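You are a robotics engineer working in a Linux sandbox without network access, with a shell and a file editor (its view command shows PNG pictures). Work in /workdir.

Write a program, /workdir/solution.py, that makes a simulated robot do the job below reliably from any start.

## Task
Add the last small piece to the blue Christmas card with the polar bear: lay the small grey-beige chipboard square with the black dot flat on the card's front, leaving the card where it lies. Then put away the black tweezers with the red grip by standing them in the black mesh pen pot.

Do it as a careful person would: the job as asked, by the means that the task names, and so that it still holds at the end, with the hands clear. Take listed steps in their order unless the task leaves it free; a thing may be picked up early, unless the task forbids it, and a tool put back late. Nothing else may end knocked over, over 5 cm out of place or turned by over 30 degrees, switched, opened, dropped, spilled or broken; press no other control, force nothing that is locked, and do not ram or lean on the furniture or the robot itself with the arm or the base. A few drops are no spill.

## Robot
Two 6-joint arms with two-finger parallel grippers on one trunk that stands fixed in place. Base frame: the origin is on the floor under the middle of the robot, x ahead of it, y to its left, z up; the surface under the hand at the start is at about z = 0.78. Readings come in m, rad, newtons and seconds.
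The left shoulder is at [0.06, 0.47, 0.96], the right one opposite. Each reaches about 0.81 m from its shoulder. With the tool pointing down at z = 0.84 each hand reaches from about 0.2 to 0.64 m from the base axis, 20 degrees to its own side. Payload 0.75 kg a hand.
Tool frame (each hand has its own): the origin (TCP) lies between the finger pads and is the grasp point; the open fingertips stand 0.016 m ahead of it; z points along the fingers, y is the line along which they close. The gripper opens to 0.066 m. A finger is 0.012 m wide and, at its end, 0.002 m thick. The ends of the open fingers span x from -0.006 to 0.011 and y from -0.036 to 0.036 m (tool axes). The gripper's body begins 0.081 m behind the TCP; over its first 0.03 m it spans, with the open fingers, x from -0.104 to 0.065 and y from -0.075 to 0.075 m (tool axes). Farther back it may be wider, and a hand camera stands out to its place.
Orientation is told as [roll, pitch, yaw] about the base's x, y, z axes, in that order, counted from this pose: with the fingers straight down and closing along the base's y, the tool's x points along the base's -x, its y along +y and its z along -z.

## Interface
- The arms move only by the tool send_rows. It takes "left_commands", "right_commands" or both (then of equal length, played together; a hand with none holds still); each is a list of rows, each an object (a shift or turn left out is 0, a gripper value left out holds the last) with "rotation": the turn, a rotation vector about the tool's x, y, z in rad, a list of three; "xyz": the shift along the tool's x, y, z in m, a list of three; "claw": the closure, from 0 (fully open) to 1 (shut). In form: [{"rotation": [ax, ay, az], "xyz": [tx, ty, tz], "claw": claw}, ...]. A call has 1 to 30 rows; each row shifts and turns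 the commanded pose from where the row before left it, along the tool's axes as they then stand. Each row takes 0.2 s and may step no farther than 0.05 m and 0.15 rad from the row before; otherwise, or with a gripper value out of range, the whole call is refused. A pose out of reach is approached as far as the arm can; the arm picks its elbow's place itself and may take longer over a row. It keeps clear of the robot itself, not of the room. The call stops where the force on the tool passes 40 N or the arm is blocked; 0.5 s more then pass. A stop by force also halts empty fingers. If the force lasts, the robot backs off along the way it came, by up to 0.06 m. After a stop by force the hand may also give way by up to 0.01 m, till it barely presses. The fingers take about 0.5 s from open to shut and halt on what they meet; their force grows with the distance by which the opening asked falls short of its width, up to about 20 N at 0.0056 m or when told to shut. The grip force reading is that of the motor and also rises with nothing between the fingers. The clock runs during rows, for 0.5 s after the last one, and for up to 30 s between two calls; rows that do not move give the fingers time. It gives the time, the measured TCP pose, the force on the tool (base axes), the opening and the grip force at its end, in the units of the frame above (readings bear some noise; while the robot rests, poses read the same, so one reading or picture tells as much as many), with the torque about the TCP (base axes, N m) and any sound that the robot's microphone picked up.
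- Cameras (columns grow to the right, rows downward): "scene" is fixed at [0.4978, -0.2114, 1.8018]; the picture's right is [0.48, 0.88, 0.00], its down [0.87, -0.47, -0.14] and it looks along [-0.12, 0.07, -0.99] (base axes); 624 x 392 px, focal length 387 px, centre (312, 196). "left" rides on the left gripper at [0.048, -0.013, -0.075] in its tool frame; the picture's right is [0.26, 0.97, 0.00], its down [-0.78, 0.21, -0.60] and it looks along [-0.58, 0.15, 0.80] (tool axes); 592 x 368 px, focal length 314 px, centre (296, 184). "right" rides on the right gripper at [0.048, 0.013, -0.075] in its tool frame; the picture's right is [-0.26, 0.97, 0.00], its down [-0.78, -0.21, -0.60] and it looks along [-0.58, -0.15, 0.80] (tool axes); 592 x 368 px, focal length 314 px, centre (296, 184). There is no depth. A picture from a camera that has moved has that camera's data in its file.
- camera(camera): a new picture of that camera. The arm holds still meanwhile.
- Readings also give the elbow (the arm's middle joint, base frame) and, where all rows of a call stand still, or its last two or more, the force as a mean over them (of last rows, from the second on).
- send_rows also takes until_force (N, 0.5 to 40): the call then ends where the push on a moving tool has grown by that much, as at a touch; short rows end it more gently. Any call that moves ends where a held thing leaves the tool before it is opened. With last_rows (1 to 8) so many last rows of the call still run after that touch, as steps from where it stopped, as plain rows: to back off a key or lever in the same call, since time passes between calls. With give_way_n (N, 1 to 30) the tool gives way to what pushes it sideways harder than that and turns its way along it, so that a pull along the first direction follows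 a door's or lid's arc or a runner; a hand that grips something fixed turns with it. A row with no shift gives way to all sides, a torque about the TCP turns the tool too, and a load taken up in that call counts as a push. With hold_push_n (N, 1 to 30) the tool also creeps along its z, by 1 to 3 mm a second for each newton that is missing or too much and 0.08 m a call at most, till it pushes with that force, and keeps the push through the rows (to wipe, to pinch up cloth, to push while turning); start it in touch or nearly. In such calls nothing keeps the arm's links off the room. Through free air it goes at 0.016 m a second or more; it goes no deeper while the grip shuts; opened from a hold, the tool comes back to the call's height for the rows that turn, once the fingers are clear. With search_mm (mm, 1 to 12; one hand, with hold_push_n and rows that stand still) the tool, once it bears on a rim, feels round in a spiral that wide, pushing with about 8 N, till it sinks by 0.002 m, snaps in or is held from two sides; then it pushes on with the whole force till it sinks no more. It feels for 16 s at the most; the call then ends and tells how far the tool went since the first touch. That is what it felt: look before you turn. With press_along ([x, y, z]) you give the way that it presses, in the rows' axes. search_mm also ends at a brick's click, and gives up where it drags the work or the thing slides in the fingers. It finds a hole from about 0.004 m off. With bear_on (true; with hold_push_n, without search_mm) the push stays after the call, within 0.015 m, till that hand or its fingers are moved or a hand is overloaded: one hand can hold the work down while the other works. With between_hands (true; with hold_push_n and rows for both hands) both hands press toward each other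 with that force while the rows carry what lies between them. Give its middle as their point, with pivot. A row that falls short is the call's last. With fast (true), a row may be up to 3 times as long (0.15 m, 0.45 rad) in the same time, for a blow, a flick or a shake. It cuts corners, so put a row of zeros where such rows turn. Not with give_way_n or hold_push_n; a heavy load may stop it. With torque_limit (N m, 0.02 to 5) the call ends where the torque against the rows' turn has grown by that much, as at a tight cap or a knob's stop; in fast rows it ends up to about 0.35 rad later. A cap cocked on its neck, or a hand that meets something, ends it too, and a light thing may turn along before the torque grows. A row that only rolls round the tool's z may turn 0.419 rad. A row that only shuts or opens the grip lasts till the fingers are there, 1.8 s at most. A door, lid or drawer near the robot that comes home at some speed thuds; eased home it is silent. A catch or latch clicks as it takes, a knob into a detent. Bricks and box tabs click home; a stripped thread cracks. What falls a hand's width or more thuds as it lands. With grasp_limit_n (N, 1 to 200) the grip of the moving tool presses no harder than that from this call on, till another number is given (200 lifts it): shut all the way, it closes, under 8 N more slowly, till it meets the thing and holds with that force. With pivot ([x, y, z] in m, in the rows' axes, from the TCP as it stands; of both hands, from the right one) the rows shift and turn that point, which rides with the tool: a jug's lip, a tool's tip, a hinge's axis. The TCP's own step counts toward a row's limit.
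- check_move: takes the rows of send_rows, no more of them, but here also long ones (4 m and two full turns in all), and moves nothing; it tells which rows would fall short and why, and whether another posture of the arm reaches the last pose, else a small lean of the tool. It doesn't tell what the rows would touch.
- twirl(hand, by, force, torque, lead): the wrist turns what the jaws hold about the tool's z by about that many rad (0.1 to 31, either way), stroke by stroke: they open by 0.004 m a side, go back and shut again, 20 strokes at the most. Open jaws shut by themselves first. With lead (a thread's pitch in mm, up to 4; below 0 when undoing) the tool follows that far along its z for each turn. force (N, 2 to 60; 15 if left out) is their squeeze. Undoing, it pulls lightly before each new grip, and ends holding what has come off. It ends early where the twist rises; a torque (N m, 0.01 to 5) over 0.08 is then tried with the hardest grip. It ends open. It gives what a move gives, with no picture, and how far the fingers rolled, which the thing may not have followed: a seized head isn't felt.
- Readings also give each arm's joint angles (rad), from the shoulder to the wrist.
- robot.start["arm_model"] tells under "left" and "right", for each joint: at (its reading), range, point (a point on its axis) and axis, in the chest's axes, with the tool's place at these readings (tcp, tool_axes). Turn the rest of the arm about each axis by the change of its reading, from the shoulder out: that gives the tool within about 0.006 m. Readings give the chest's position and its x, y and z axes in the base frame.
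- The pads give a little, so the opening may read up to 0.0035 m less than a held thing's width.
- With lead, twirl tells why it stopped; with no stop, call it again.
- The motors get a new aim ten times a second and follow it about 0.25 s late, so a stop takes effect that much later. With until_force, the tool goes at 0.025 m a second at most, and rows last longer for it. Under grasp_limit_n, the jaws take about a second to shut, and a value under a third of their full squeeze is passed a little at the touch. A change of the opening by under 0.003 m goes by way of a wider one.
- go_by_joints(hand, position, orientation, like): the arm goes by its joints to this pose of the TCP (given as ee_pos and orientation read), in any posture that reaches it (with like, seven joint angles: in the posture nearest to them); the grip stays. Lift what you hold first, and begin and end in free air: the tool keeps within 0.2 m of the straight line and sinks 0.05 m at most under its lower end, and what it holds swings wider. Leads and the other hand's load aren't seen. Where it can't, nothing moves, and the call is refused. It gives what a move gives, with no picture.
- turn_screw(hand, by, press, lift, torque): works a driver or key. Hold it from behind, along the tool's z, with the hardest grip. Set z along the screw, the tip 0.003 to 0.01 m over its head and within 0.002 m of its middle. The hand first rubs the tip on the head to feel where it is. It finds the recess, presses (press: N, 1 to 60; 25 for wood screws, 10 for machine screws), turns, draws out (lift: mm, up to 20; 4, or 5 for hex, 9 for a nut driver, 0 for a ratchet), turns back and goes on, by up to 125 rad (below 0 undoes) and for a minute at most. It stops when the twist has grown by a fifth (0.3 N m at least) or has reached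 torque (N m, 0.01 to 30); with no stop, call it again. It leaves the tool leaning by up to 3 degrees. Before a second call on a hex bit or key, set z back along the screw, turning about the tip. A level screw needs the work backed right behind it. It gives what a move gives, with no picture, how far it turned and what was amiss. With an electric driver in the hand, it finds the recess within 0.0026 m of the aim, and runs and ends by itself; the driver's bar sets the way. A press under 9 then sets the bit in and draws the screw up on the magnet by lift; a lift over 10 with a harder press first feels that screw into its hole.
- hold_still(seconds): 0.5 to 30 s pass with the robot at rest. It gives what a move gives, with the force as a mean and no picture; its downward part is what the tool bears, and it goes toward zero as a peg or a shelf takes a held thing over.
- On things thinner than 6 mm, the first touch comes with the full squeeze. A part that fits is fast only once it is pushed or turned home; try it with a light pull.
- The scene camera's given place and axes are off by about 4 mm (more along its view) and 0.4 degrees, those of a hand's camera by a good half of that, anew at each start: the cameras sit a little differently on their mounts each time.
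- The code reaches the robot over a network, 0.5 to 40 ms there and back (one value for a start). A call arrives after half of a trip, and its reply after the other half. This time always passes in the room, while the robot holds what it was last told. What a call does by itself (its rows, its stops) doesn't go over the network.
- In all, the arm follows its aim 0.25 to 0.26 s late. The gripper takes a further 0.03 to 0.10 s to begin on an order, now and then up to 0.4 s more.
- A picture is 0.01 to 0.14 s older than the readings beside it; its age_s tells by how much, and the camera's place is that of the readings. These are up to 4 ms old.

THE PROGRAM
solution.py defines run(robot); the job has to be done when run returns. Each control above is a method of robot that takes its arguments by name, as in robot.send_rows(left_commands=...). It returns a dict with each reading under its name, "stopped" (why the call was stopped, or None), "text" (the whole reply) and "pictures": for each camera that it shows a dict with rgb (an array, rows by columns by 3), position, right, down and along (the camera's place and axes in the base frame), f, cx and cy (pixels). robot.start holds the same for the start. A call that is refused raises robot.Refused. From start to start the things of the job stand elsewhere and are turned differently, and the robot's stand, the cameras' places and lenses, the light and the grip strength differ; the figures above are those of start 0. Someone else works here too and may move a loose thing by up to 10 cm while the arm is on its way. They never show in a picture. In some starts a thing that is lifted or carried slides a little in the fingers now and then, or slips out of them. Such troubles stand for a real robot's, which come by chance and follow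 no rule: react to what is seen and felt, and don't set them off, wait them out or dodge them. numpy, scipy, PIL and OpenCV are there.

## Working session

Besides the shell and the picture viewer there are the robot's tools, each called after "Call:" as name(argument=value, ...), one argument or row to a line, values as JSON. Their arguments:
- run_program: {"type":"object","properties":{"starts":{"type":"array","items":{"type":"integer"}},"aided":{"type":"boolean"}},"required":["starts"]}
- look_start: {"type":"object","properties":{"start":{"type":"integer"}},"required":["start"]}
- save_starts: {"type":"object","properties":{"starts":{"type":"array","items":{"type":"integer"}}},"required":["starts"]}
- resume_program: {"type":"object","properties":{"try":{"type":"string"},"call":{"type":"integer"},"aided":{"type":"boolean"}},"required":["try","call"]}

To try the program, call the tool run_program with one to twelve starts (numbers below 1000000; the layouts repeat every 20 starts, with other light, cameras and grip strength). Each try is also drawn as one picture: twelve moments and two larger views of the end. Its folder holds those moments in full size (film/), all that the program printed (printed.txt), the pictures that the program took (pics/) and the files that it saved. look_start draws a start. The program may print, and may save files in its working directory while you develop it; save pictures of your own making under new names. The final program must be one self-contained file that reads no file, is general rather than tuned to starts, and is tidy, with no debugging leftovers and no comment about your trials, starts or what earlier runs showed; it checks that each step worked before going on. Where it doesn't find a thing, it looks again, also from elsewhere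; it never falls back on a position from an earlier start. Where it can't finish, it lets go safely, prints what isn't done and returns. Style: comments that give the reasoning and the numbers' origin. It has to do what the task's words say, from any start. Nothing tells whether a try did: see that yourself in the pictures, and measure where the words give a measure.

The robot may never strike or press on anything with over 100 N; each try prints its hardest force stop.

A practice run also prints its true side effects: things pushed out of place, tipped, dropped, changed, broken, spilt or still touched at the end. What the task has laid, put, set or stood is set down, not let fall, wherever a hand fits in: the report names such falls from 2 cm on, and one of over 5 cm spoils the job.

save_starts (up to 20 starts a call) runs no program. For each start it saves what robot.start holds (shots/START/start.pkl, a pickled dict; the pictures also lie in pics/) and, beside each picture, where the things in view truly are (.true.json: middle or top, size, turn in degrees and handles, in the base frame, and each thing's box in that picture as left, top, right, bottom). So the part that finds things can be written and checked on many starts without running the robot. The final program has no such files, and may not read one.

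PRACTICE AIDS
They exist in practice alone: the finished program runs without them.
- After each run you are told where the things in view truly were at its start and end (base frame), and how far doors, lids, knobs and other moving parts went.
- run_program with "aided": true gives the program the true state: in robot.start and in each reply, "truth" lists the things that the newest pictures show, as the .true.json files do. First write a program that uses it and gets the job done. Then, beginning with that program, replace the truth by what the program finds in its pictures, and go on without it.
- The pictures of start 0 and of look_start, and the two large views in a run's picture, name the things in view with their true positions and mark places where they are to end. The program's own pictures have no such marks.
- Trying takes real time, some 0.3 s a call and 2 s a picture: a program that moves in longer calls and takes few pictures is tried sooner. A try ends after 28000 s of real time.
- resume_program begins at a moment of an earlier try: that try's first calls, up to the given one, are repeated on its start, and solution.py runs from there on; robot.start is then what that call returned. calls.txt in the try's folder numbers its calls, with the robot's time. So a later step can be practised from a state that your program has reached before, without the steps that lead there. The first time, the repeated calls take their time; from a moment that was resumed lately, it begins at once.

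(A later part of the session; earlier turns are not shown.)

Call:
run_program(
  starts=[87,90,81,82,83,89,80,84,85,86],
  aided=true,
)

```text
start 87: the program ran to its end; ended at 279 s after 155 calls; force stops 0; side effects: none; picture: runs/018_start87/film.png
truly, at the start (base frame, m): chipboard square middle [0.41, 0.149, 0.781], turned -99.0 degrees; tweezers middle [0.688, -0.139, 0.791], turned -99.0 degrees; pen pot middle [0.324, -0.271, 0.829], turned -122.0 degrees; ribbon bow middle [0.355, -0.04, 0.783], turned to -4.5 degrees (shut -9.0, open 60.0); ribbon bow middle [0.385, -0.04, 0.786], turned to -0.0 degrees (shut -4.0, open 60.0); card front middle [0.413, -0.053, 0.782], turned to -0.0 degrees (shut 0.0, open 172.0); wax pick middle [0.587, 0.063, 0.79], turned 99.0 degrees; pointed paper snowflake middle [0.608, -0.28, 0.786], turned -82.0 degrees
truly, at the end (base frame, m): chipboard square middle [0.437, -0.046, 0.785], turned -127.0 degrees; tweezers middle [0.692, -0.075, 0.79], turned -67.0 degrees; pen pot middle [0.324, -0.271, 0.829], turned -122.0 degrees; card offcut middle [0.525, 0.668, 0.784], turned -91.0 degrees; scrap tray middle [0.525, 0.68, 0.792], turned -90.0 degrees
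truly, parts that move: ribbon bow turns from -9 (shut) to 60 (open) degrees: -4.5 at the start, -4.5 to -4.4 on the way, -4.5 at the end; ribbon bow turns from -4 (shut) to 60 (open) degrees: -0 at the start, -0 to 0.1 on the way, 0.1 at the end; card front turns from 0 (shut) to 172 (open) degrees: -0 at the start, -0 to -0 on the way, -0 at the end; tweezer grip turns from 0 (shut) to 4 (open) degrees: -0 at the start, -0 to 3.6 on the way, -0 at the end; sequin box lid turns from 0 (shut) to 150 (open) degrees: -0 at the start, -0 to -0 on the way, -0 at the end; ribbon bow turns from -4 (shut) to 60 (open) degrees: -0 at the start, -0 to 0.1 on the way, 0.1 at the end
Laid [([0.689, -0.072, 0.79], -97.0, 0)] 58
Setback: the square had left its place and is laid anew
Setback: the fingers are 0 mm apart and do not hold the tweezers
Setback: no hand can get at the tweezers
Setback: no hand can get at the tweezers
Setback: no hand can get at the tweezers
Setback: no hand can get at the tweezers
Setback: no hand can get at the tweezers
Setback: no hand can get at the tweezers

start 90: the program ran to its end; ended at 265 s after 154 calls; force stops 0; side effects: none; picture: runs/018_start90/film.png
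truly, at the start (base frame, m): chipboard square middle [0.378, 0.258, 0.781], turned 107.0 degrees; tweezers middle [0.688, -0.139, 0.791], turned -99.0 degrees; pen pot middle [0.428, -0.351, 0.829], turned -8.0 degrees; ribbon bow middle [0.331, 0.124, 0.783], turned to -4.5 degrees (shut -9.0, open 60.0); ribbon bow middle [0.357, 0.107, 0.786], turned to -0.0 degrees (shut -4.0, open 60.0); card front middle [0.373, 0.081, 0.782], turned to -0.0 degrees (shut 0.0, open 172.0); wax pick middle [0.587, 0.063, 0.79], turned 99.0 degrees
truly, at the end (base frame, m): chipboard square middle [0.392, 0.08, 0.785], turned 126.0 degrees; tweezers middle [0.424, -0.349, 0.831], turned -168.0 degrees; pen pot middle [0.428, -0.356, 0.829], turned -10.0 degrees; tweezer grip middle [0.422, -0.354, 0.838], turned to -0.0 degrees (shut 0.0, open 4.0); card offcut middle [0.525, 0.644, 0.784], turned -95.0 degrees; card offcut middle [0.525, 0.668, 0.784], turned -91.0 degrees
truly, parts that move: ribbon bow turns from -9 (shut) to 60 (open) degrees: -4.5 at the start, -4.5 to -4.2 on the way, -4.2 at the end; ribbon bow turns from -4 (shut) to 60 (open) degrees: -0 at the start, -0 to -0 on the way, -0 at the end; card front turns from 0 (shut) to 172 (open) degrees: -0 at the start, -0 to -0 on the way, -0 at the end; tweezer grip turns from 0 (shut) to 4 (open) degrees: -0 at the start, -0 to 0.5 on the way, -0 at the end; sequin box lid turns from 0 (shut) to 150 (open) degrees: -0 at the start, -0 to -0 on the way, -0 at the end; ribbon bow turns from -4 (shut) to 60 (open) degrees: -4 at the start, -4 to -4 on the way, -4 at the end; ribbon bow turns from -4 (shut) to 60 (open) degrees: -4 at the start, -4 to -3.7 on the way, -3.7 at the end; ribbon bow turns from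 -9 (shut) to 60 (open) degrees: -3.7 at the start, -4.3 to -3.7 on the way, -4.3 at the end
Laid [([0.707, -0.214, 0.79], -102.0, 0)] 59
Setback: the square had left its place and is laid anew

start 81: the program ran to its end; ended at 23 s after 11 calls; force stops 0; side effects: none; picture: runs/018_start81/film.png
truly, at the start (base frame, m): chipboard square middle [0.404, 0.144, 0.781], turned -39.0 degrees; tweezers middle [0.688, -0.189, 0.791], turned -99.0 degrees; pen pot middle [0.355, -0.306, 0.829], turned 70.0 degrees; card front middle [0.394, 0.001, 0.782], turned to -0.0 degrees (shut 0.0, open 172.0); ribbon bow middle [0.41, -0.025, 0.786], turned to -0.0 degrees (shut -4.0, open 60.0); ribbon bow middle [0.436, -0.042, 0.783], turned to -4.5 degrees (shut -9.0, open 60.0); pointed paper snowflake middle [0.608, -0.33, 0.786], turned -82.0 degrees; pick cap middle [0.641, -0.229, 0.791], turned 69.0 degrees; feathery paper snowflake middle [0.637, -0.182, 0.786], turned -72.0 degrees; pointed paper snowflake middle [0.661, -0.228, 0.786], turned -70.0 degrees; wax pick middle [0.587, 0.013, 0.79], turned 99.0 degrees; tweezer grip middle [0.686, -0.196, 0.796], turned to -0.0 degrees (shut 0.0, open 4.0); glue bottle middle [0.73, -0.219, 0.811], turned 0.0 degrees; nozzle cap middle [0.728, -0.146, 0.811], turned -10.0 degrees
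truly, at the end (base frame, m): chipboard square middle [0.404, 0.144, 0.781], turned -39.0 degrees; tweezers middle [0.688, -0.189, 0.791], turned -99.0 degrees; pen pot middle [0.355, -0.306, 0.829], turned 70.0 degrees; pointed paper snowflake middle [0.661, -0.228, 0.786], turned -70.0 degrees; pick cap middle [0.641, -0.229, 0.791], turned 69.0 degrees; tweezer grip middle [0.686, -0.196, 0.796], turned to -0.0 degrees (shut 0.0, open 4.0); paper star middle [0.675, -0.195, 0.786], turned -70.0 degrees; glue bottle middle [0.73, -0.219, 0.811], turned 0.0 degrees; feathery paper snowflake middle [0.637, -0.182, 0.786], turned -72.0 degrees; nozzle cap middle [0.728, -0.146, 0.811], turned -10.0 degrees; sequin box lid middle [0.777, -0.183, 0.796], turned to -0.0 degrees (shut 0.0, open 150.0); sequin box middle [0.777, -0.183, 0.791], turned -92.0 degrees; paper star middle [0.608, -0.128, 0.786], turned -75.0 degrees; background panel middle [0.895, -0.15, 0.786], turned -87.0 degrees; gift tag middle [0.687, -0.505, 0.78], turned -89.0 degrees; gift tag middle [0.639, -0.505, 0.78], turned -94.0 degrees
truly, parts that move: card front turns from 0 (shut) to 172 (open) degrees: -0 at the start, -0 to -0 on the way, -0 at the end; ribbon bow turns from -4 (shut) to 60 (open) degrees: -0 at the start, -0 to -0 on the way, -0 at the end; ribbon bow turns from -9 (shut) to 60 (open) degrees: -4.5 at the start, -4.5 to -4.5 on the way, -4.5 at the end; tweezer grip turns from 0 (shut) to 4 (open) degrees: -0 at the start, -0 to -0 on the way, -0 at the end; sequin box lid turns from 0 (shut) to 150 (open) degrees: -0 at the start, -0 to -0 on the way, -0 at the end
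Trace e(arm, TWEEZERS._replace(finder=find_waist), way, lambda seen: plan_tweezers([arm], [seen], pot)[2])
    ~~~~~~~~^^^^^^^^^^^^^^^^^^^^^^^^^^^^^^^^^^^^^^^^^^^^^^^^^^^^^^^^^^^^^^^^^^^^^^^^^^^^^^^^^^^^^^^^^^^^^^^^^^^
  File "solution.py", line 1067, in take
    thing = found_again(look_from(UP * 0.012, speed=0.08, within=0.002), 0.022)
  File "solution.py", line 1050, in found_again
    raise Setback(f"the hand does not see {grasp.name} at the same place as before")
<run_path>.Setback: the hand does not see the tweezers at the same place as before

start 82: the program ran to its end; ended at 47 s after 26 calls; force stops 0; side effects: none; picture: runs/018_start82/film.png
truly, at the start (base frame, m): chipboard square middle [0.391, 0.155, 0.781], turned 160.0 degrees; tweezers middle [0.688, -0.189, 0.791], turned -99.0 degrees; pen pot middle [0.365, -0.376, 0.829], turned -160.0 degrees; ribbon bow middle [0.366, -0.008, 0.786], turned to -0.0 degrees (shut -4.0, open 60.0); ribbon bow middle [0.341, -0.025, 0.783], turned to -4.5 degrees (shut -9.0, open 60.0); card front middle [0.396, -0.002, 0.782], turned to -0.0 degrees (shut 0.0, open 172.0); pointed paper snowflake middle [0.608, -0.33, 0.786], turned -82.0 degrees; pick cap middle [0.641, -0.229, 0.791], turned 69.0 degrees; feathery paper snowflake middle [0.637, -0.182, 0.786], turned -72.0 degrees; wax pick middle [0.587, 0.013, 0.79], turned 99.0 degrees; pointed paper snowflake middle [0.661, -0.228, 0.786], turned -70.0 degrees; tweezer grip middle [0.686, -0.196, 0.796], turned to -0.0 degrees (shut 0.0, open 4.0)
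truly, at the end (base frame, m): chipboard square middle [0.391, 0.155, 0.781], turned 160.0 degrees; tweezers middle [0.669, -0.211, 0.791], turned -102.0 degrees; pen pot middle [0.365, -0.376, 0.829], turned -160.0 degrees; tweezer grip middle [0.667, -0.218, 0.796], turned to -0.0 degrees (shut 0.0, open 4.0); pick cap middle [0.641, -0.229, 0.791], turned 69.0 degrees; pointed paper snowflake middle [0.661, -0.228, 0.786], turned -70.0 degrees; glue bottle middle [0.734, -0.218, 0.811], turned -2.0 degrees; feathery paper snowflake middle [0.637, -0.182, 0.786], turned -72.0 degrees; nozzle cap middle [0.733, -0.146, 0.811], turned -19.0 degrees; sequin box lid middle [0.782, -0.182, 0.796], turned to -0.0 degrees (shut 0.0, open 150.0); sequin box middle [0.783, -0.182, 0.791], turned -91.0 degrees; paper star middle [0.608, -0.128, 0.786], turned -75.0 degrees; gift tag middle [0.687, -0.505, 0.78], turned -89.0 degrees; gift tag middle [0.639, -0.505, 0.78], turned -94.0 degrees; background panel middle [0.895, -0.15, 0.786], turned -87.0 degrees; wax pick middle [0.587, 0.013, 0.79], turned 99.0 degrees
truly, parts that move: ribbon bow turns from -4 (shut) to 60 (open) degrees: -0 at the start, -0 to -0 on the way, -0 at the end; ribbon bow turns from -9 (shut) to 60 (open) degrees: -4.5 at the start, -4.5 to -4.5 on the way, -4.5 at the end; card front turns from 0 (shut) to 172 (open) degrees: -0 at the start, -0 to -0 on the way, -0 at the end; tweezer grip turns from 0 (shut) to 4 (open) degrees: -0 at the start, -0 to -0 on the way, -0 at the end; sequin box lid turns from 0 (shut) to 150 (open) degrees: -0 at the start, -0 to -0 on the way, -0 at the end
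Trace e(backed_off(q, new), new)
    ~~~~~~~~^^^^^^^^^^^^^^^^^^^^^^^
  File "solution.py", line 1319, in g
    res = f(self, *a, **k); return res
  File "solution.py", line 744, in move
    ways = self.follow(path)
  File "solution.py", line 737, in follow
    self.send(commands[1:])
    ~~~~~~~~~^^^^^^^^^^^^^^
  File "solution.py", line 697, in send
    raise Setback(self.reply["stopped"] or f"the {self.side} arm fell short")
<run_path>.Setback: stopped in row 10 (right hand): the held thing left the tool; the commanded pose is now the measured one

start 83: the program ran to its end; ended at 69 s after 41 calls; force stops 0; side effects: pick/cap was pushed out of place; picture: runs/018_start83/film.png
truly, at the start (base frame, m): chipboard square middle [0.383, 0.049, 0.781], turned -1.0 degrees; tweezers middle [0.688, -0.189, 0.791], turned -99.0 degrees; pen pot middle [0.321, -0.287, 0.829], turned -111.0 degrees; card front middle [0.388, -0.069, 0.782], turned to -0.0 degrees (shut 0.0, open 172.0); ribbon bow middle [0.419, -0.066, 0.786], turned to -0.0 degrees (shut -4.0, open 60.0); ribbon bow middle [0.446, -0.051, 0.783], turned to -4.5 degrees (shut -9.0, open 60.0); wax pick middle [0.587, 0.013, 0.79], turned 99.0 degrees; pointed paper snowflake middle [0.608, -0.33, 0.786], turned -82.0 degrees; pick cap middle [0.641, -0.229, 0.791], turned 69.0 degrees; feathery paper snowflake middle [0.637, -0.182, 0.786], turned -72.0 degrees
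truly, at the end (base frame, m): chipboard square middle [0.383, 0.049, 0.781], turned -1.0 degrees; tweezers middle [0.583, -0.188, 0.795], turned -30.0 degrees; pen pot middle [0.321, -0.287, 0.829], turned -111.0 degrees; pointed paper snowflake middle [0.661, -0.228, 0.786], turned -70.0 degrees; glue bottle middle [0.735, -0.219, 0.811], turned -3.0 degrees; paper star middle [0.675, -0.195, 0.786], turned -70.0 degrees; feathery paper snowflake middle [0.637, -0.182, 0.786], turned -72.0 degrees; nozzle cap middle [0.735, -0.146, 0.811], turned -21.0 degrees; sequin box lid middle [0.783, -0.183, 0.796], turned to -0.0 degrees (shut 0.0, open 150.0); sequin box middle [0.784, -0.183, 0.791], turned -90.0 degrees; paper star middle [0.608, -0.128, 0.786], turned -75.0 degrees; background panel middle [0.895, -0.15, 0.786], turned -87.0 degrees; gift tag middle [0.687, -0.505, 0.78], turned -89.0 degrees; gift tag middle [0.639, -0.505, 0.78], turned -94.0 degrees; powdered gift tag middle [0.735, -0.505, 0.78], turned -84.0 degrees; wax pick middle [0.587, 0.013, 0.79], turned 99.0 degrees
truly, parts that move: card front turns from 0 (shut) to 172 (open) degrees: -0 at the start, -0 to -0 on the way, -0 at the end; ribbon bow turns from -4 (shut) to 60 (open) degrees: -0 at the start, -0 to -0 on the way, -0 at the end; ribbon bow turns from -9 (shut) to 60 (open) degrees: -4.5 at the start, -4.5 to -4.5 on the way, -4.5 at the end; tweezer grip turns from 0 (shut) to 4 (open) degrees: -0 at the start, -0 to -0 on the way, -0 at the end; sequin box lid turns from 0 (shut) to 150 (open) degrees: -0 at the start, -0 to -0 on the way, -0 at the end; ribbon bow turns from -9 (shut) to 60 (open) degrees: -4.5 at the start, -4.5 to -4.5 on the way, -4.5 at the end
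Trace e(backed_off(q, new), new)
    ~~~~~~~~^^^^^^^^^^^^^^^^^^^^^^^
  File "solution.py", line 1319, in g
    res = f(self, *a, **k); return res
  File "solution.py", line 744, in move
    ways = self.follow(path)
  File "solution.py", line 737, in follow
    self.send(commands[1:])
    ~~~~~~~~~^^^^^^^^^^^^^^
  File "solution.py", line 697, in send
    raise Setback(self.reply["stopped"] or f"the {self.side} arm fell short")
<run_path>.Setback: stopped in row 10 (right hand): the held thing left the tool; the commanded pose is now the measured one

start 89: the program ran to its end; ended at 68 s after 42 calls; force stops 0; side effects: tweezers is still touched; tweezers leaf is still touched; picture: runs/018_start89/film.png
truly, at the start (base frame, m): chipboard square middle [0.369, 0.217, 0.781], turned 180.0 degrees; tweezers middle [0.688, -0.189, 0.791], turned -99.0 degrees; pen pot middle [0.339, -0.24, 0.829], turned 168.0 degrees; card front middle [0.385, -0.002, 0.782], turned to -0.0 degrees (shut 0.0, open 172.0); ribbon bow middle [0.376, -0.032, 0.786], turned to -0.0 degrees (shut -4.0, open 60.0); ribbon bow middle [0.38, -0.062, 0.783], turned to -4.5 degrees (shut -9.0, open 60.0); wax pick middle [0.587, 0.013, 0.79], turned 99.0 degrees; feathery paper snowflake middle [0.637, -0.182, 0.786], turned -72.0 degrees
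truly, at the end (base frame, m): chipboard square middle [0.369, 0.217, 0.781], turned 180.0 degrees; tweezers middle [0.647, -0.292, 0.916], turned -108.0 degrees; pen pot middle [0.339, -0.24, 0.829], turned 168.0 degrees; tweezer grip middle [0.644, -0.299, 0.921], turned to -0.0 degrees (shut 0.0, open 4.0); pick cap middle [0.641, -0.23, 0.791], turned 69.0 degrees; pointed paper snowflake middle [0.661, -0.228, 0.786], turned -70.0 degrees; glue bottle middle [0.737, -0.218, 0.812], turned 180.0 degrees; paper star middle [0.675, -0.195, 0.786], turned -70.0 degrees; feathery paper snowflake middle [0.637, -0.182, 0.786], turned -72.0 degrees; gift tag middle [0.639, -0.505, 0.78], turned -94.0 degrees; nozzle cap middle [0.738, -0.146, 0.812], turned 180.0 degrees; gift tag middle [0.687, -0.505, 0.78], turned -89.0 degrees; paper star middle [0.608, -0.128, 0.786], turned -75.0 degrees; stopper pin middle [0.837, -0.306, 0.79], turned 47.0 degrees; sequin box lid middle [0.785, -0.183, 0.796], turned to -0.0 degrees (shut 0.0, open 150.0); powdered gift tag middle [0.735, -0.505, 0.78], turned -84.0 degrees
truly, parts that move: card front turns from 0 (shut) to 172 (open) degrees: -0 at the start, -0 to -0 on the way, -0 at the end; ribbon bow turns from -4 (shut) to 60 (open) degrees: -0 at the start, -0 to -0 on the way, -0 at the end; ribbon bow turns from -9 (shut) to 60 (open) degrees: -4.5 at the start, -4.5 to -4.5 on the way, -4.5 at the end; tweezer grip turns from 0 (shut) to 4 (open) degrees: -0 at the start, -0 to -0 on the way, -0 at the end; sequin box lid turns from 0 (shut) to 150 (open) degrees: -0 at the start, -0 to -0 on the way, -0 at the end
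Trace ); arm.move(backed_off(q, new), new)
                                                         ~~~~~~~~^^^^^^^^^^^^^^^^^^^^^^^^^
  File "solution.py", line 1319, in g
    res = f(self, *a, **k); return res
  File "solution.py", line 743, in move
    path, via = self.path(position, axes, speed, via), None
                ~~~~~~~~~^^^^^^^^^^^^^^^^^^^^^^^^^^^^
  File "solution.py", line 707, in path
    raise Setback(f"the {self.side} hand cannot reach {np.round(position, 3)}")
<run_path>.Setback: the right hand cannot reach [ 0.584 -0.345  0.93 ]

start 80: the program ran to its end; ended at 59 s after 36 calls; force stops 0; side effects: tweezers is still touched; tweezers leaf is still touched; picture: runs/018_start80/film.png
truly, at the start (base frame, m): chipboard square middle [0.379, -0.01, 0.781], turned 29.0 degrees; tweezers middle [0.688, -0.189, 0.791], turned -99.0 degrees; pen pot middle [0.4, -0.276, 0.829], turned -44.0 degrees; ribbon bow middle [0.379, -0.196, 0.783], turned to -4.5 degrees (shut -9.0, open 60.0); ribbon bow middle [0.371, -0.167, 0.786], turned to -0.0 degrees (shut -4.0, open 60.0); card front middle [0.374, -0.136, 0.782], turned to -0.0 degrees (shut 0.0, open 172.0); card offcut middle [0.525, 0.594, 0.784], turned -95.0 degrees; card offcut middle [0.525, 0.618, 0.784], turned -91.0 degrees; scrap tray middle [0.525, 0.63, 0.792], turned -90.0 degrees; pointed paper snowflake middle [0.608, -0.33, 0.786], turned -82.0 degrees; card offcut middle [0.525, 0.642, 0.784], turned -87.0 degrees; card offcut middle [0.525, 0.666, 0.784], turned -83.0 degrees
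truly, at the end (base frame, m): chipboard square middle [0.379, -0.01, 0.781], turned 29.0 degrees; christmas card middle [0.376, -0.136, 0.78], turned 86.0 degrees; tweezers middle [0.321, -0.369, 0.911], turned -143.0 degrees; pen pot middle [0.4, -0.276, 0.829], turned -44.0 degrees; tweezer grip middle [0.315, -0.373, 0.915], turned to -0.0 degrees (shut 0.0, open 4.0); ribbon bow middle [0.379, -0.196, 0.783], turned to -4.5 degrees (shut -9.0, open 60.0); ribbon bow middle [0.371, -0.167, 0.786], turned to -0.0 degrees (shut -4.0, open 60.0); card front middle [0.374, -0.136, 0.782], turned to -0.0 degrees (shut 0.0, open 172.0); gift tag middle [0.639, -0.505, 0.78], turned -94.0 degrees; card offcut middle [0.525, 0.594, 0.784], turned -95.0 degrees; card offcut middle [0.525, 0.618, 0.784], turned -91.0 degrees; scrap tray middle [0.525, 0.63, 0.792], turned -90.0 degrees; card offcut middle [0.525, 0.642, 0.784], turned -87.0 degrees; gift tag middle [0.687, -0.505, 0.78], turned -89.0 degrees; card offcut middle [0.525, 0.666, 0.784], turned -83.0 degrees
truly, parts that move: ribbon bow turns from -9 (shut) to 60 (open) degrees: -4.5 at the start, -4.5 to -4.5 on the way, -4.5 at the end; ribbon bow turns from -4 (shut) to 60 (open) degrees: -0 at the start, -0 to -0 on the way, -0 at the end; card front turns from 0 (shut) to 172 (open) degrees: -0 at the start, -0 to -0 on the way, -0 at the end; tweezer grip turns from 0 (shut) to 4 (open) degrees: -0 at the start, -0 to -0 on the way, -0 at the end; sequin box lid turns from 0 (shut) to 150 (open) degrees: -0 at the start, -0 to -0 on the way, -0 at the end; ribbon bow turns from -9 (shut) to 60 (open) degrees: -4.5 at the start, -4.5 to -4.5 on the way, -4.5 at the end
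Trace ]))
         ~~~~^^^^^
  File "solution.py", line 1370, in _run
    arm.move(q + UP * .02, new)
    ~~~~~~~~^^^^^^^^^^^^^^^^^^^
  File "solution.py", line 1319, in g
    res = f(self, *a, **k); return res
  File "solution.py", line 743, in move
    path, via = self.path(position, axes, speed, via), None
                ~~~~~~~~~^^^^^^^^^^^^^^^^^^^^^^^^^^^^
  File "solution.py", line 707, in path
    raise Setback(f"the {self.side} hand cannot reach {np.round(position, 3)}")
<run_path>.Setback: the right hand cannot reach [ 0.399 -0.346  0.822]

start 84: the program ran to its end; ended at 334 s after 184 calls; force stops 1, the hardest at 40 N; side effects: none; picture: runs/018_start84/film.png
truly, at the start (base frame, m): chipboard square middle [0.397, 0.176, 0.781], turned -56.0 degrees; tweezers middle [0.688, -0.189, 0.791], turned -99.0 degrees; pen pot middle [0.422, -0.325, 0.829], turned -126.0 degrees; card front middle [0.393, 0.021, 0.782], turned to -0.0 degrees (shut 0.0, open 172.0); ribbon bow middle [0.406, -0.007, 0.786], turned to -0.0 degrees (shut -4.0, open 60.0); ribbon bow middle [0.428, -0.028, 0.783], turned to -4.5 degrees (shut -9.0, open 60.0); wax pick middle [0.587, 0.013, 0.79], turned 99.0 degrees
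truly, at the end (base frame, m): chipboard square middle [0.378, 0.024, 0.785], turned -63.0 degrees; christmas card middle [0.394, 0.022, 0.78], turned 117.0 degrees; tweezers middle [0.446, -0.336, 0.841], turned -42.0 degrees; pen pot middle [0.423, -0.326, 0.829], turned -126.0 degrees; tweezer grip middle [0.443, -0.334, 0.849], turned to -0.0 degrees (shut 0.0, open 4.0); card offcut middle [0.525, 0.594, 0.784], turned -95.0 degrees; card offcut middle [0.525, 0.618, 0.784], turned -91.0 degrees; scrap tray middle [0.525, 0.63, 0.792], turned -90.0 degrees
truly, parts that move: card front turns from 0 (shut) to 172 (open) degrees: -0 at the start, -0 to -0 on the way, -0 at the end; ribbon bow turns from -4 (shut) to 60 (open) degrees: -0 at the start, -3.9 to -0 on the way, -3.9 at the end; ribbon bow turns from -9 (shut) to 60 (open) degrees: -4.5 at the start, -4.5 to -4.2 on the way, -4.5 at the end; tweezer grip turns from 0 (shut) to 4 (open) degrees: -0 at the start, -0 to 0.1 on the way, -0 at the end; sequin box lid turns from 0 (shut) to 150 (open) degrees: -0 at the start, -0 to -0 on the way, -0 at the end; ribbon bow turns from -4 (shut) to 60 (open) degrees: -3.1 at the start, -3.1 to -3.1 on the way, -3.1 at the end
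Laid [([0.356, -0.31, 0.784], -116.0, 0)] 67
Setback: the square had left its place and is laid anew
Setback: the hand does not see the tweezers at the same place as before
Setback: stopped in row 19 (right hand): the force on the tool passed its limit at 40 N (the readings are from after the stop); th

start 85: the program ran to its end; ended at 60 s after 29 calls; force stops 0; side effects: tweezers is still touched; tweezers leaf is still touched; picture: runs/018_start85/film.png
truly, at the start (base frame, m): chipboard square middle [0.388, 0.221, 0.781], turned 165.0 degrees; tweezers middle [0.688, -0.189, 0.791], turned -99.0 degrees; pen pot middle [0.441, -0.239, 0.829], turned -70.0 degrees; ribbon bow middle [0.347, -0.086, 0.783], turned to -4.5 degrees (shut -9.0, open 60.0); ribbon bow middle [0.372, -0.069, 0.786], turned to -0.0 degrees (shut -4.0, open 60.0); card front middle [0.402, -0.063, 0.782], turned to -0.0 degrees (shut 0.0, open 172.0); wax pick middle [0.587, 0.013, 0.79], turned 99.0 degrees; feathery paper snowflake middle [0.637, -0.182, 0.786], turned -72.0 degrees; pick cap middle [0.641, -0.229, 0.791], turned 69.0 degrees; pointed paper snowflake middle [0.608, -0.33, 0.786], turned -82.0 degrees
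truly, at the end (base frame, m): chipboard square middle [0.388, 0.221, 0.781], turned 165.0 degrees; tweezers middle [0.459, -0.358, 0.915], turned -136.0 degrees; pen pot middle [0.441, -0.239, 0.829], turned -70.0 degrees; tweezer grip middle [0.454, -0.363, 0.921], turned to -0.0 degrees (shut 0.0, open 4.0); paper star middle [0.59, -0.29, 0.786], turned -73.0 degrees; pointed paper snowflake middle [0.608, -0.33, 0.786], turned -82.0 degrees; gift tag middle [0.639, -0.505, 0.78], turned -94.0 degrees; pick cap middle [0.641, -0.229, 0.791], turned 69.0 degrees; pointed paper snowflake middle [0.661, -0.228, 0.786], turned -70.0 degrees; feathery paper snowflake middle [0.637, -0.182, 0.786], turned -72.0 degrees; gift tag middle [0.687, -0.505, 0.78], turned -89.0 degrees; ribbon bow middle [0.347, -0.086, 0.783], turned to -4.5 degrees (shut -9.0, open 60.0); ribbon bow middle [0.372, -0.069, 0.786], turned to -0.0 degrees (shut -4.0, open 60.0); card front middle [0.402, -0.063, 0.782], turned to -0.0 degrees (shut 0.0, open 172.0); glue bottle middle [0.73, -0.219, 0.811], turned -1.0 degrees; powdered gift tag middle [0.735, -0.505, 0.78], turned -84.0 degrees
truly, parts that move: ribbon bow turns from -9 (shut) to 60 (open) degrees: -4.5 at the start, -4.5 to -4.5 on the way, -4.5 at the end; ribbon bow turns from -4 (shut) to 60 (open) degrees: -0 at the start, -0 to -0 on the way, -0 at the end; card front turns from 0 (shut) to 172 (open) degrees: -0 at the start, -0 to -0 on the way, -0 at the end; tweezer grip turns from 0 (shut) to 4 (open) degrees: -0 at the start, -0 to -0 on the way, -0 at the end; sequin box lid turns from 0 (shut) to 150 (open) degrees: -0 at the start, -0 to -0 on the way, -0 at the end
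Trace ]))
         ~~~~^^^^^
  File "solution.py", line 1370, in _run
    arm.move(q + UP * .02, new)
    ~~~~~~~~^^^^^^^^^^^^^^^^^^^
  File "solution.py", line 1319, in g
    res = f(self, *a, **k); return res
  File "solution.py", line 743, in move
    path, via = self.path(position, axes, speed, via), None
                ~~~~~~~~~^^^^^^^^^^^^^^^^^^^^^^^^^^^^
  File "solution.py", line 707, in path
    raise Setback(f"the {self.side} hand cannot reach {np.round(position, 3)}")
<run_path>.Setback: the right hand cannot reach [ 0.532 -0.32   0.827]

start 86: the program ran to its end; ended at 19 s after 8 calls; force stops 0; side effects: none; picture: runs/018_start86/film.png
truly, at the start (base frame, m): chipboard square middle [0.379, 0.224, 0.781], turned -124.0 degrees; tweezers middle [0.688, -0.189, 0.791], turned -99.0 degrees; pen pot middle [0.442, -0.39, 0.829], turned -121.0 degrees; card front middle [0.384, 0.0, 0.782], turned to -0.0 degrees (shut 0.0, open 172.0); ribbon bow middle [0.412, 0.015, 0.786], turned to -0.0 degrees (shut -4.0, open 60.0); ribbon bow middle [0.431, 0.038, 0.783], turned to -4.5 degrees (shut -9.0, open 60.0); wax pick middle [0.587, 0.013, 0.79], turned 99.0 degrees; pointed paper snowflake middle [0.608, -0.33, 0.786], turned -82.0 degrees
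truly, at the end (base frame, m): chipboard square middle [0.379, 0.224, 0.781], turned -124.0 degrees; tweezers middle [0.688, -0.189, 0.791], turned -99.0 degrees; pen pot middle [0.442, -0.39, 0.829], turned -121.0 degrees; pointed paper snowflake middle [0.661, -0.228, 0.786], turned -70.0 degrees; pick cap middle [0.641, -0.23, 0.791], turned 69.0 degrees; glue bottle middle [0.73, -0.219, 0.811], turned 0.0 degrees; tweezer grip middle [0.686, -0.196, 0.796], turned to -0.0 degrees (shut 0.0, open 4.0); paper star middle [0.675, -0.195, 0.786], turned -70.0 degrees; feathery paper snowflake middle [0.637, -0.182, 0.786], turned -72.0 degrees; nozzle cap middle [0.728, -0.147, 0.811], turned -10.0 degrees; sequin box lid middle [0.777, -0.183, 0.796], turned to -0.0 degrees (shut 0.0, open 150.0); gift tag middle [0.687, -0.505, 0.78], turned -89.0 degrees; gift tag middle [0.639, -0.505, 0.78], turned -94.0 degrees; background panel middle [0.895, -0.15, 0.786], turned -87.0 degrees; powdered gift tag middle [0.735, -0.505, 0.78], turned -84.0 degrees; wax pick middle [0.587, 0.013, 0.79], turned 99.0 degrees
truly, parts that move: card front turns from 0 (shut) to 172 (open) degrees: -0 at the start, -0 to -0 on the way, -0 at the end; ribbon bow turns from -4 (shut) to 60 (open) degrees: -0 at the start, -0 to -0 on the way, -0 at the end; ribbon bow turns from -9 (shut) to 60 (open) degrees: -4.5 at the start, -4.5 to -4.5 on the way, -4.5 at the end; ribbon bow turns from -4 (shut) to 60 (open) degrees: -0 at the start, -0 to -0 on the way, -0 at the end; tweezer grip turns from 0 (shut) to 4 (open) degrees: -0 at the start, -0 to -0 on the way, -0 at the end; sequin box lid turns from 0 (shut) to 150 (open) degrees: -0 at the start, -0 to -0 on the way, -0 at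 the end
Trace ine 1059, in take
    second = arm.level(first, second, (thing.place, found_again(second, 0.02).place))
  File "solution.py", line 1319, in g
    res = f(self, *a, **k); return res
  File "solution.py", line 813, in level
    turn, rise = level_error((first, second), (first.hand[0], position), places)
                 ~~~~~~~~~~~^^^^^^^^^^^^^^^^^^^^^^^^^^^^^^^^^^^^^^^^^^^^^^^^^^^^
  File "solution.py", line 506, in level_error
    raise Setback("two pictures of the table do not agree")
<run_path>.Setback: two pictures of the table do not agree
```

```bash
cd /workdir && ls && wc -l src/*.py && cat build.sh && diff -r src src_bak4 | head -200
```

```text
build.sh
dev
pics
runs
shots
solution.py
src
src_bak1
src_bak2
src_bak3
src_bak4
start0
  120 src/a_head.py
  388 src/b_see.py
  316 src/c_arm.py
  457 src/d_job.py
   28 src/z_awk.py
   67 src/z_dev.py
   33 src/z_exp.py
   16 src/z_probe.py
 1425 total
#!/bin/bash
# ./build.sh dev  -> with tracing;  ./build.sh -> final
cd /workdir; cat src/a_head.py src/b_see.py src/c_arm.py src/d_job.py > solution.py
[ "$1" = dev ] && cat src/z_dev.py >> solution.py
python3 -c "import solution"; wc -l solution.py
diff -r src/a_head.py src_bak4/a_head.py
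47d46
< WAIST = np.array([-0.03, 0.0, 0.0])         # of the handle: second best, for it is only 8 mm wide
diff -r src/b_see.py src_bak4/b_see.py
289,294d288
< def find_waist(view, before):
<     """Like find_tweezers, for gripping them by the handle."""
<     found = find_tweezers(view, Thing(on_thing(before, -WAIST), before.yaw))
<     return found and Thing(on_thing(found, WAIST), found.yaw)
< 
< 
diff -r src/d_job.py src_bak4/d_job.py
112c112
<     """The arm, the way and the hand's axes for taking the tweezers; the ways are given best first.
---
>     """The arm, the way round and the hand's axes for taking the tweezers; rather the first way.
121c121
<     for arm, (rank, way), (pitch, roll, skew) in product(arms, enumerate(ways), angles):
---
>     for arm, way, (pitch, roll, skew) in product(arms, ways, angles):
124c124
<         cost += rank + 5 * level_distance(pot.place, arm.shoulder)
---
>         cost += (way is not ways[0]) + 5 * level_distance(pot.place, arm.shoulder)
419,422c419,420
<         waist = Thing(on_thing(tweezers, WAIST), tweezers.yaw)
<         arm, way, _ = plan_tweezers(self.arms, [tweezers, turned, waist], self.pot)
<         grasp = TWEEZERS._replace(finder=find_waist) if way is waist else TWEEZERS
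<         held = self.take(arm, grasp, way, lambda seen: plan_tweezers([arm], [seen], self.pot)[2])
---
>         arm, tweezers, _ = plan_tweezers(self.arms, [tweezers, turned], self.pot)
>         held = self.take(arm, TWEEZERS, tweezers, lambda seen: plan_tweezers([arm], [seen], self.pot)[2])
425c423
<         self.draw_out(arm, way.yaw)
---
>         self.draw_out(arm, tweezers.yaw)
Only in src: z_awk.py
```

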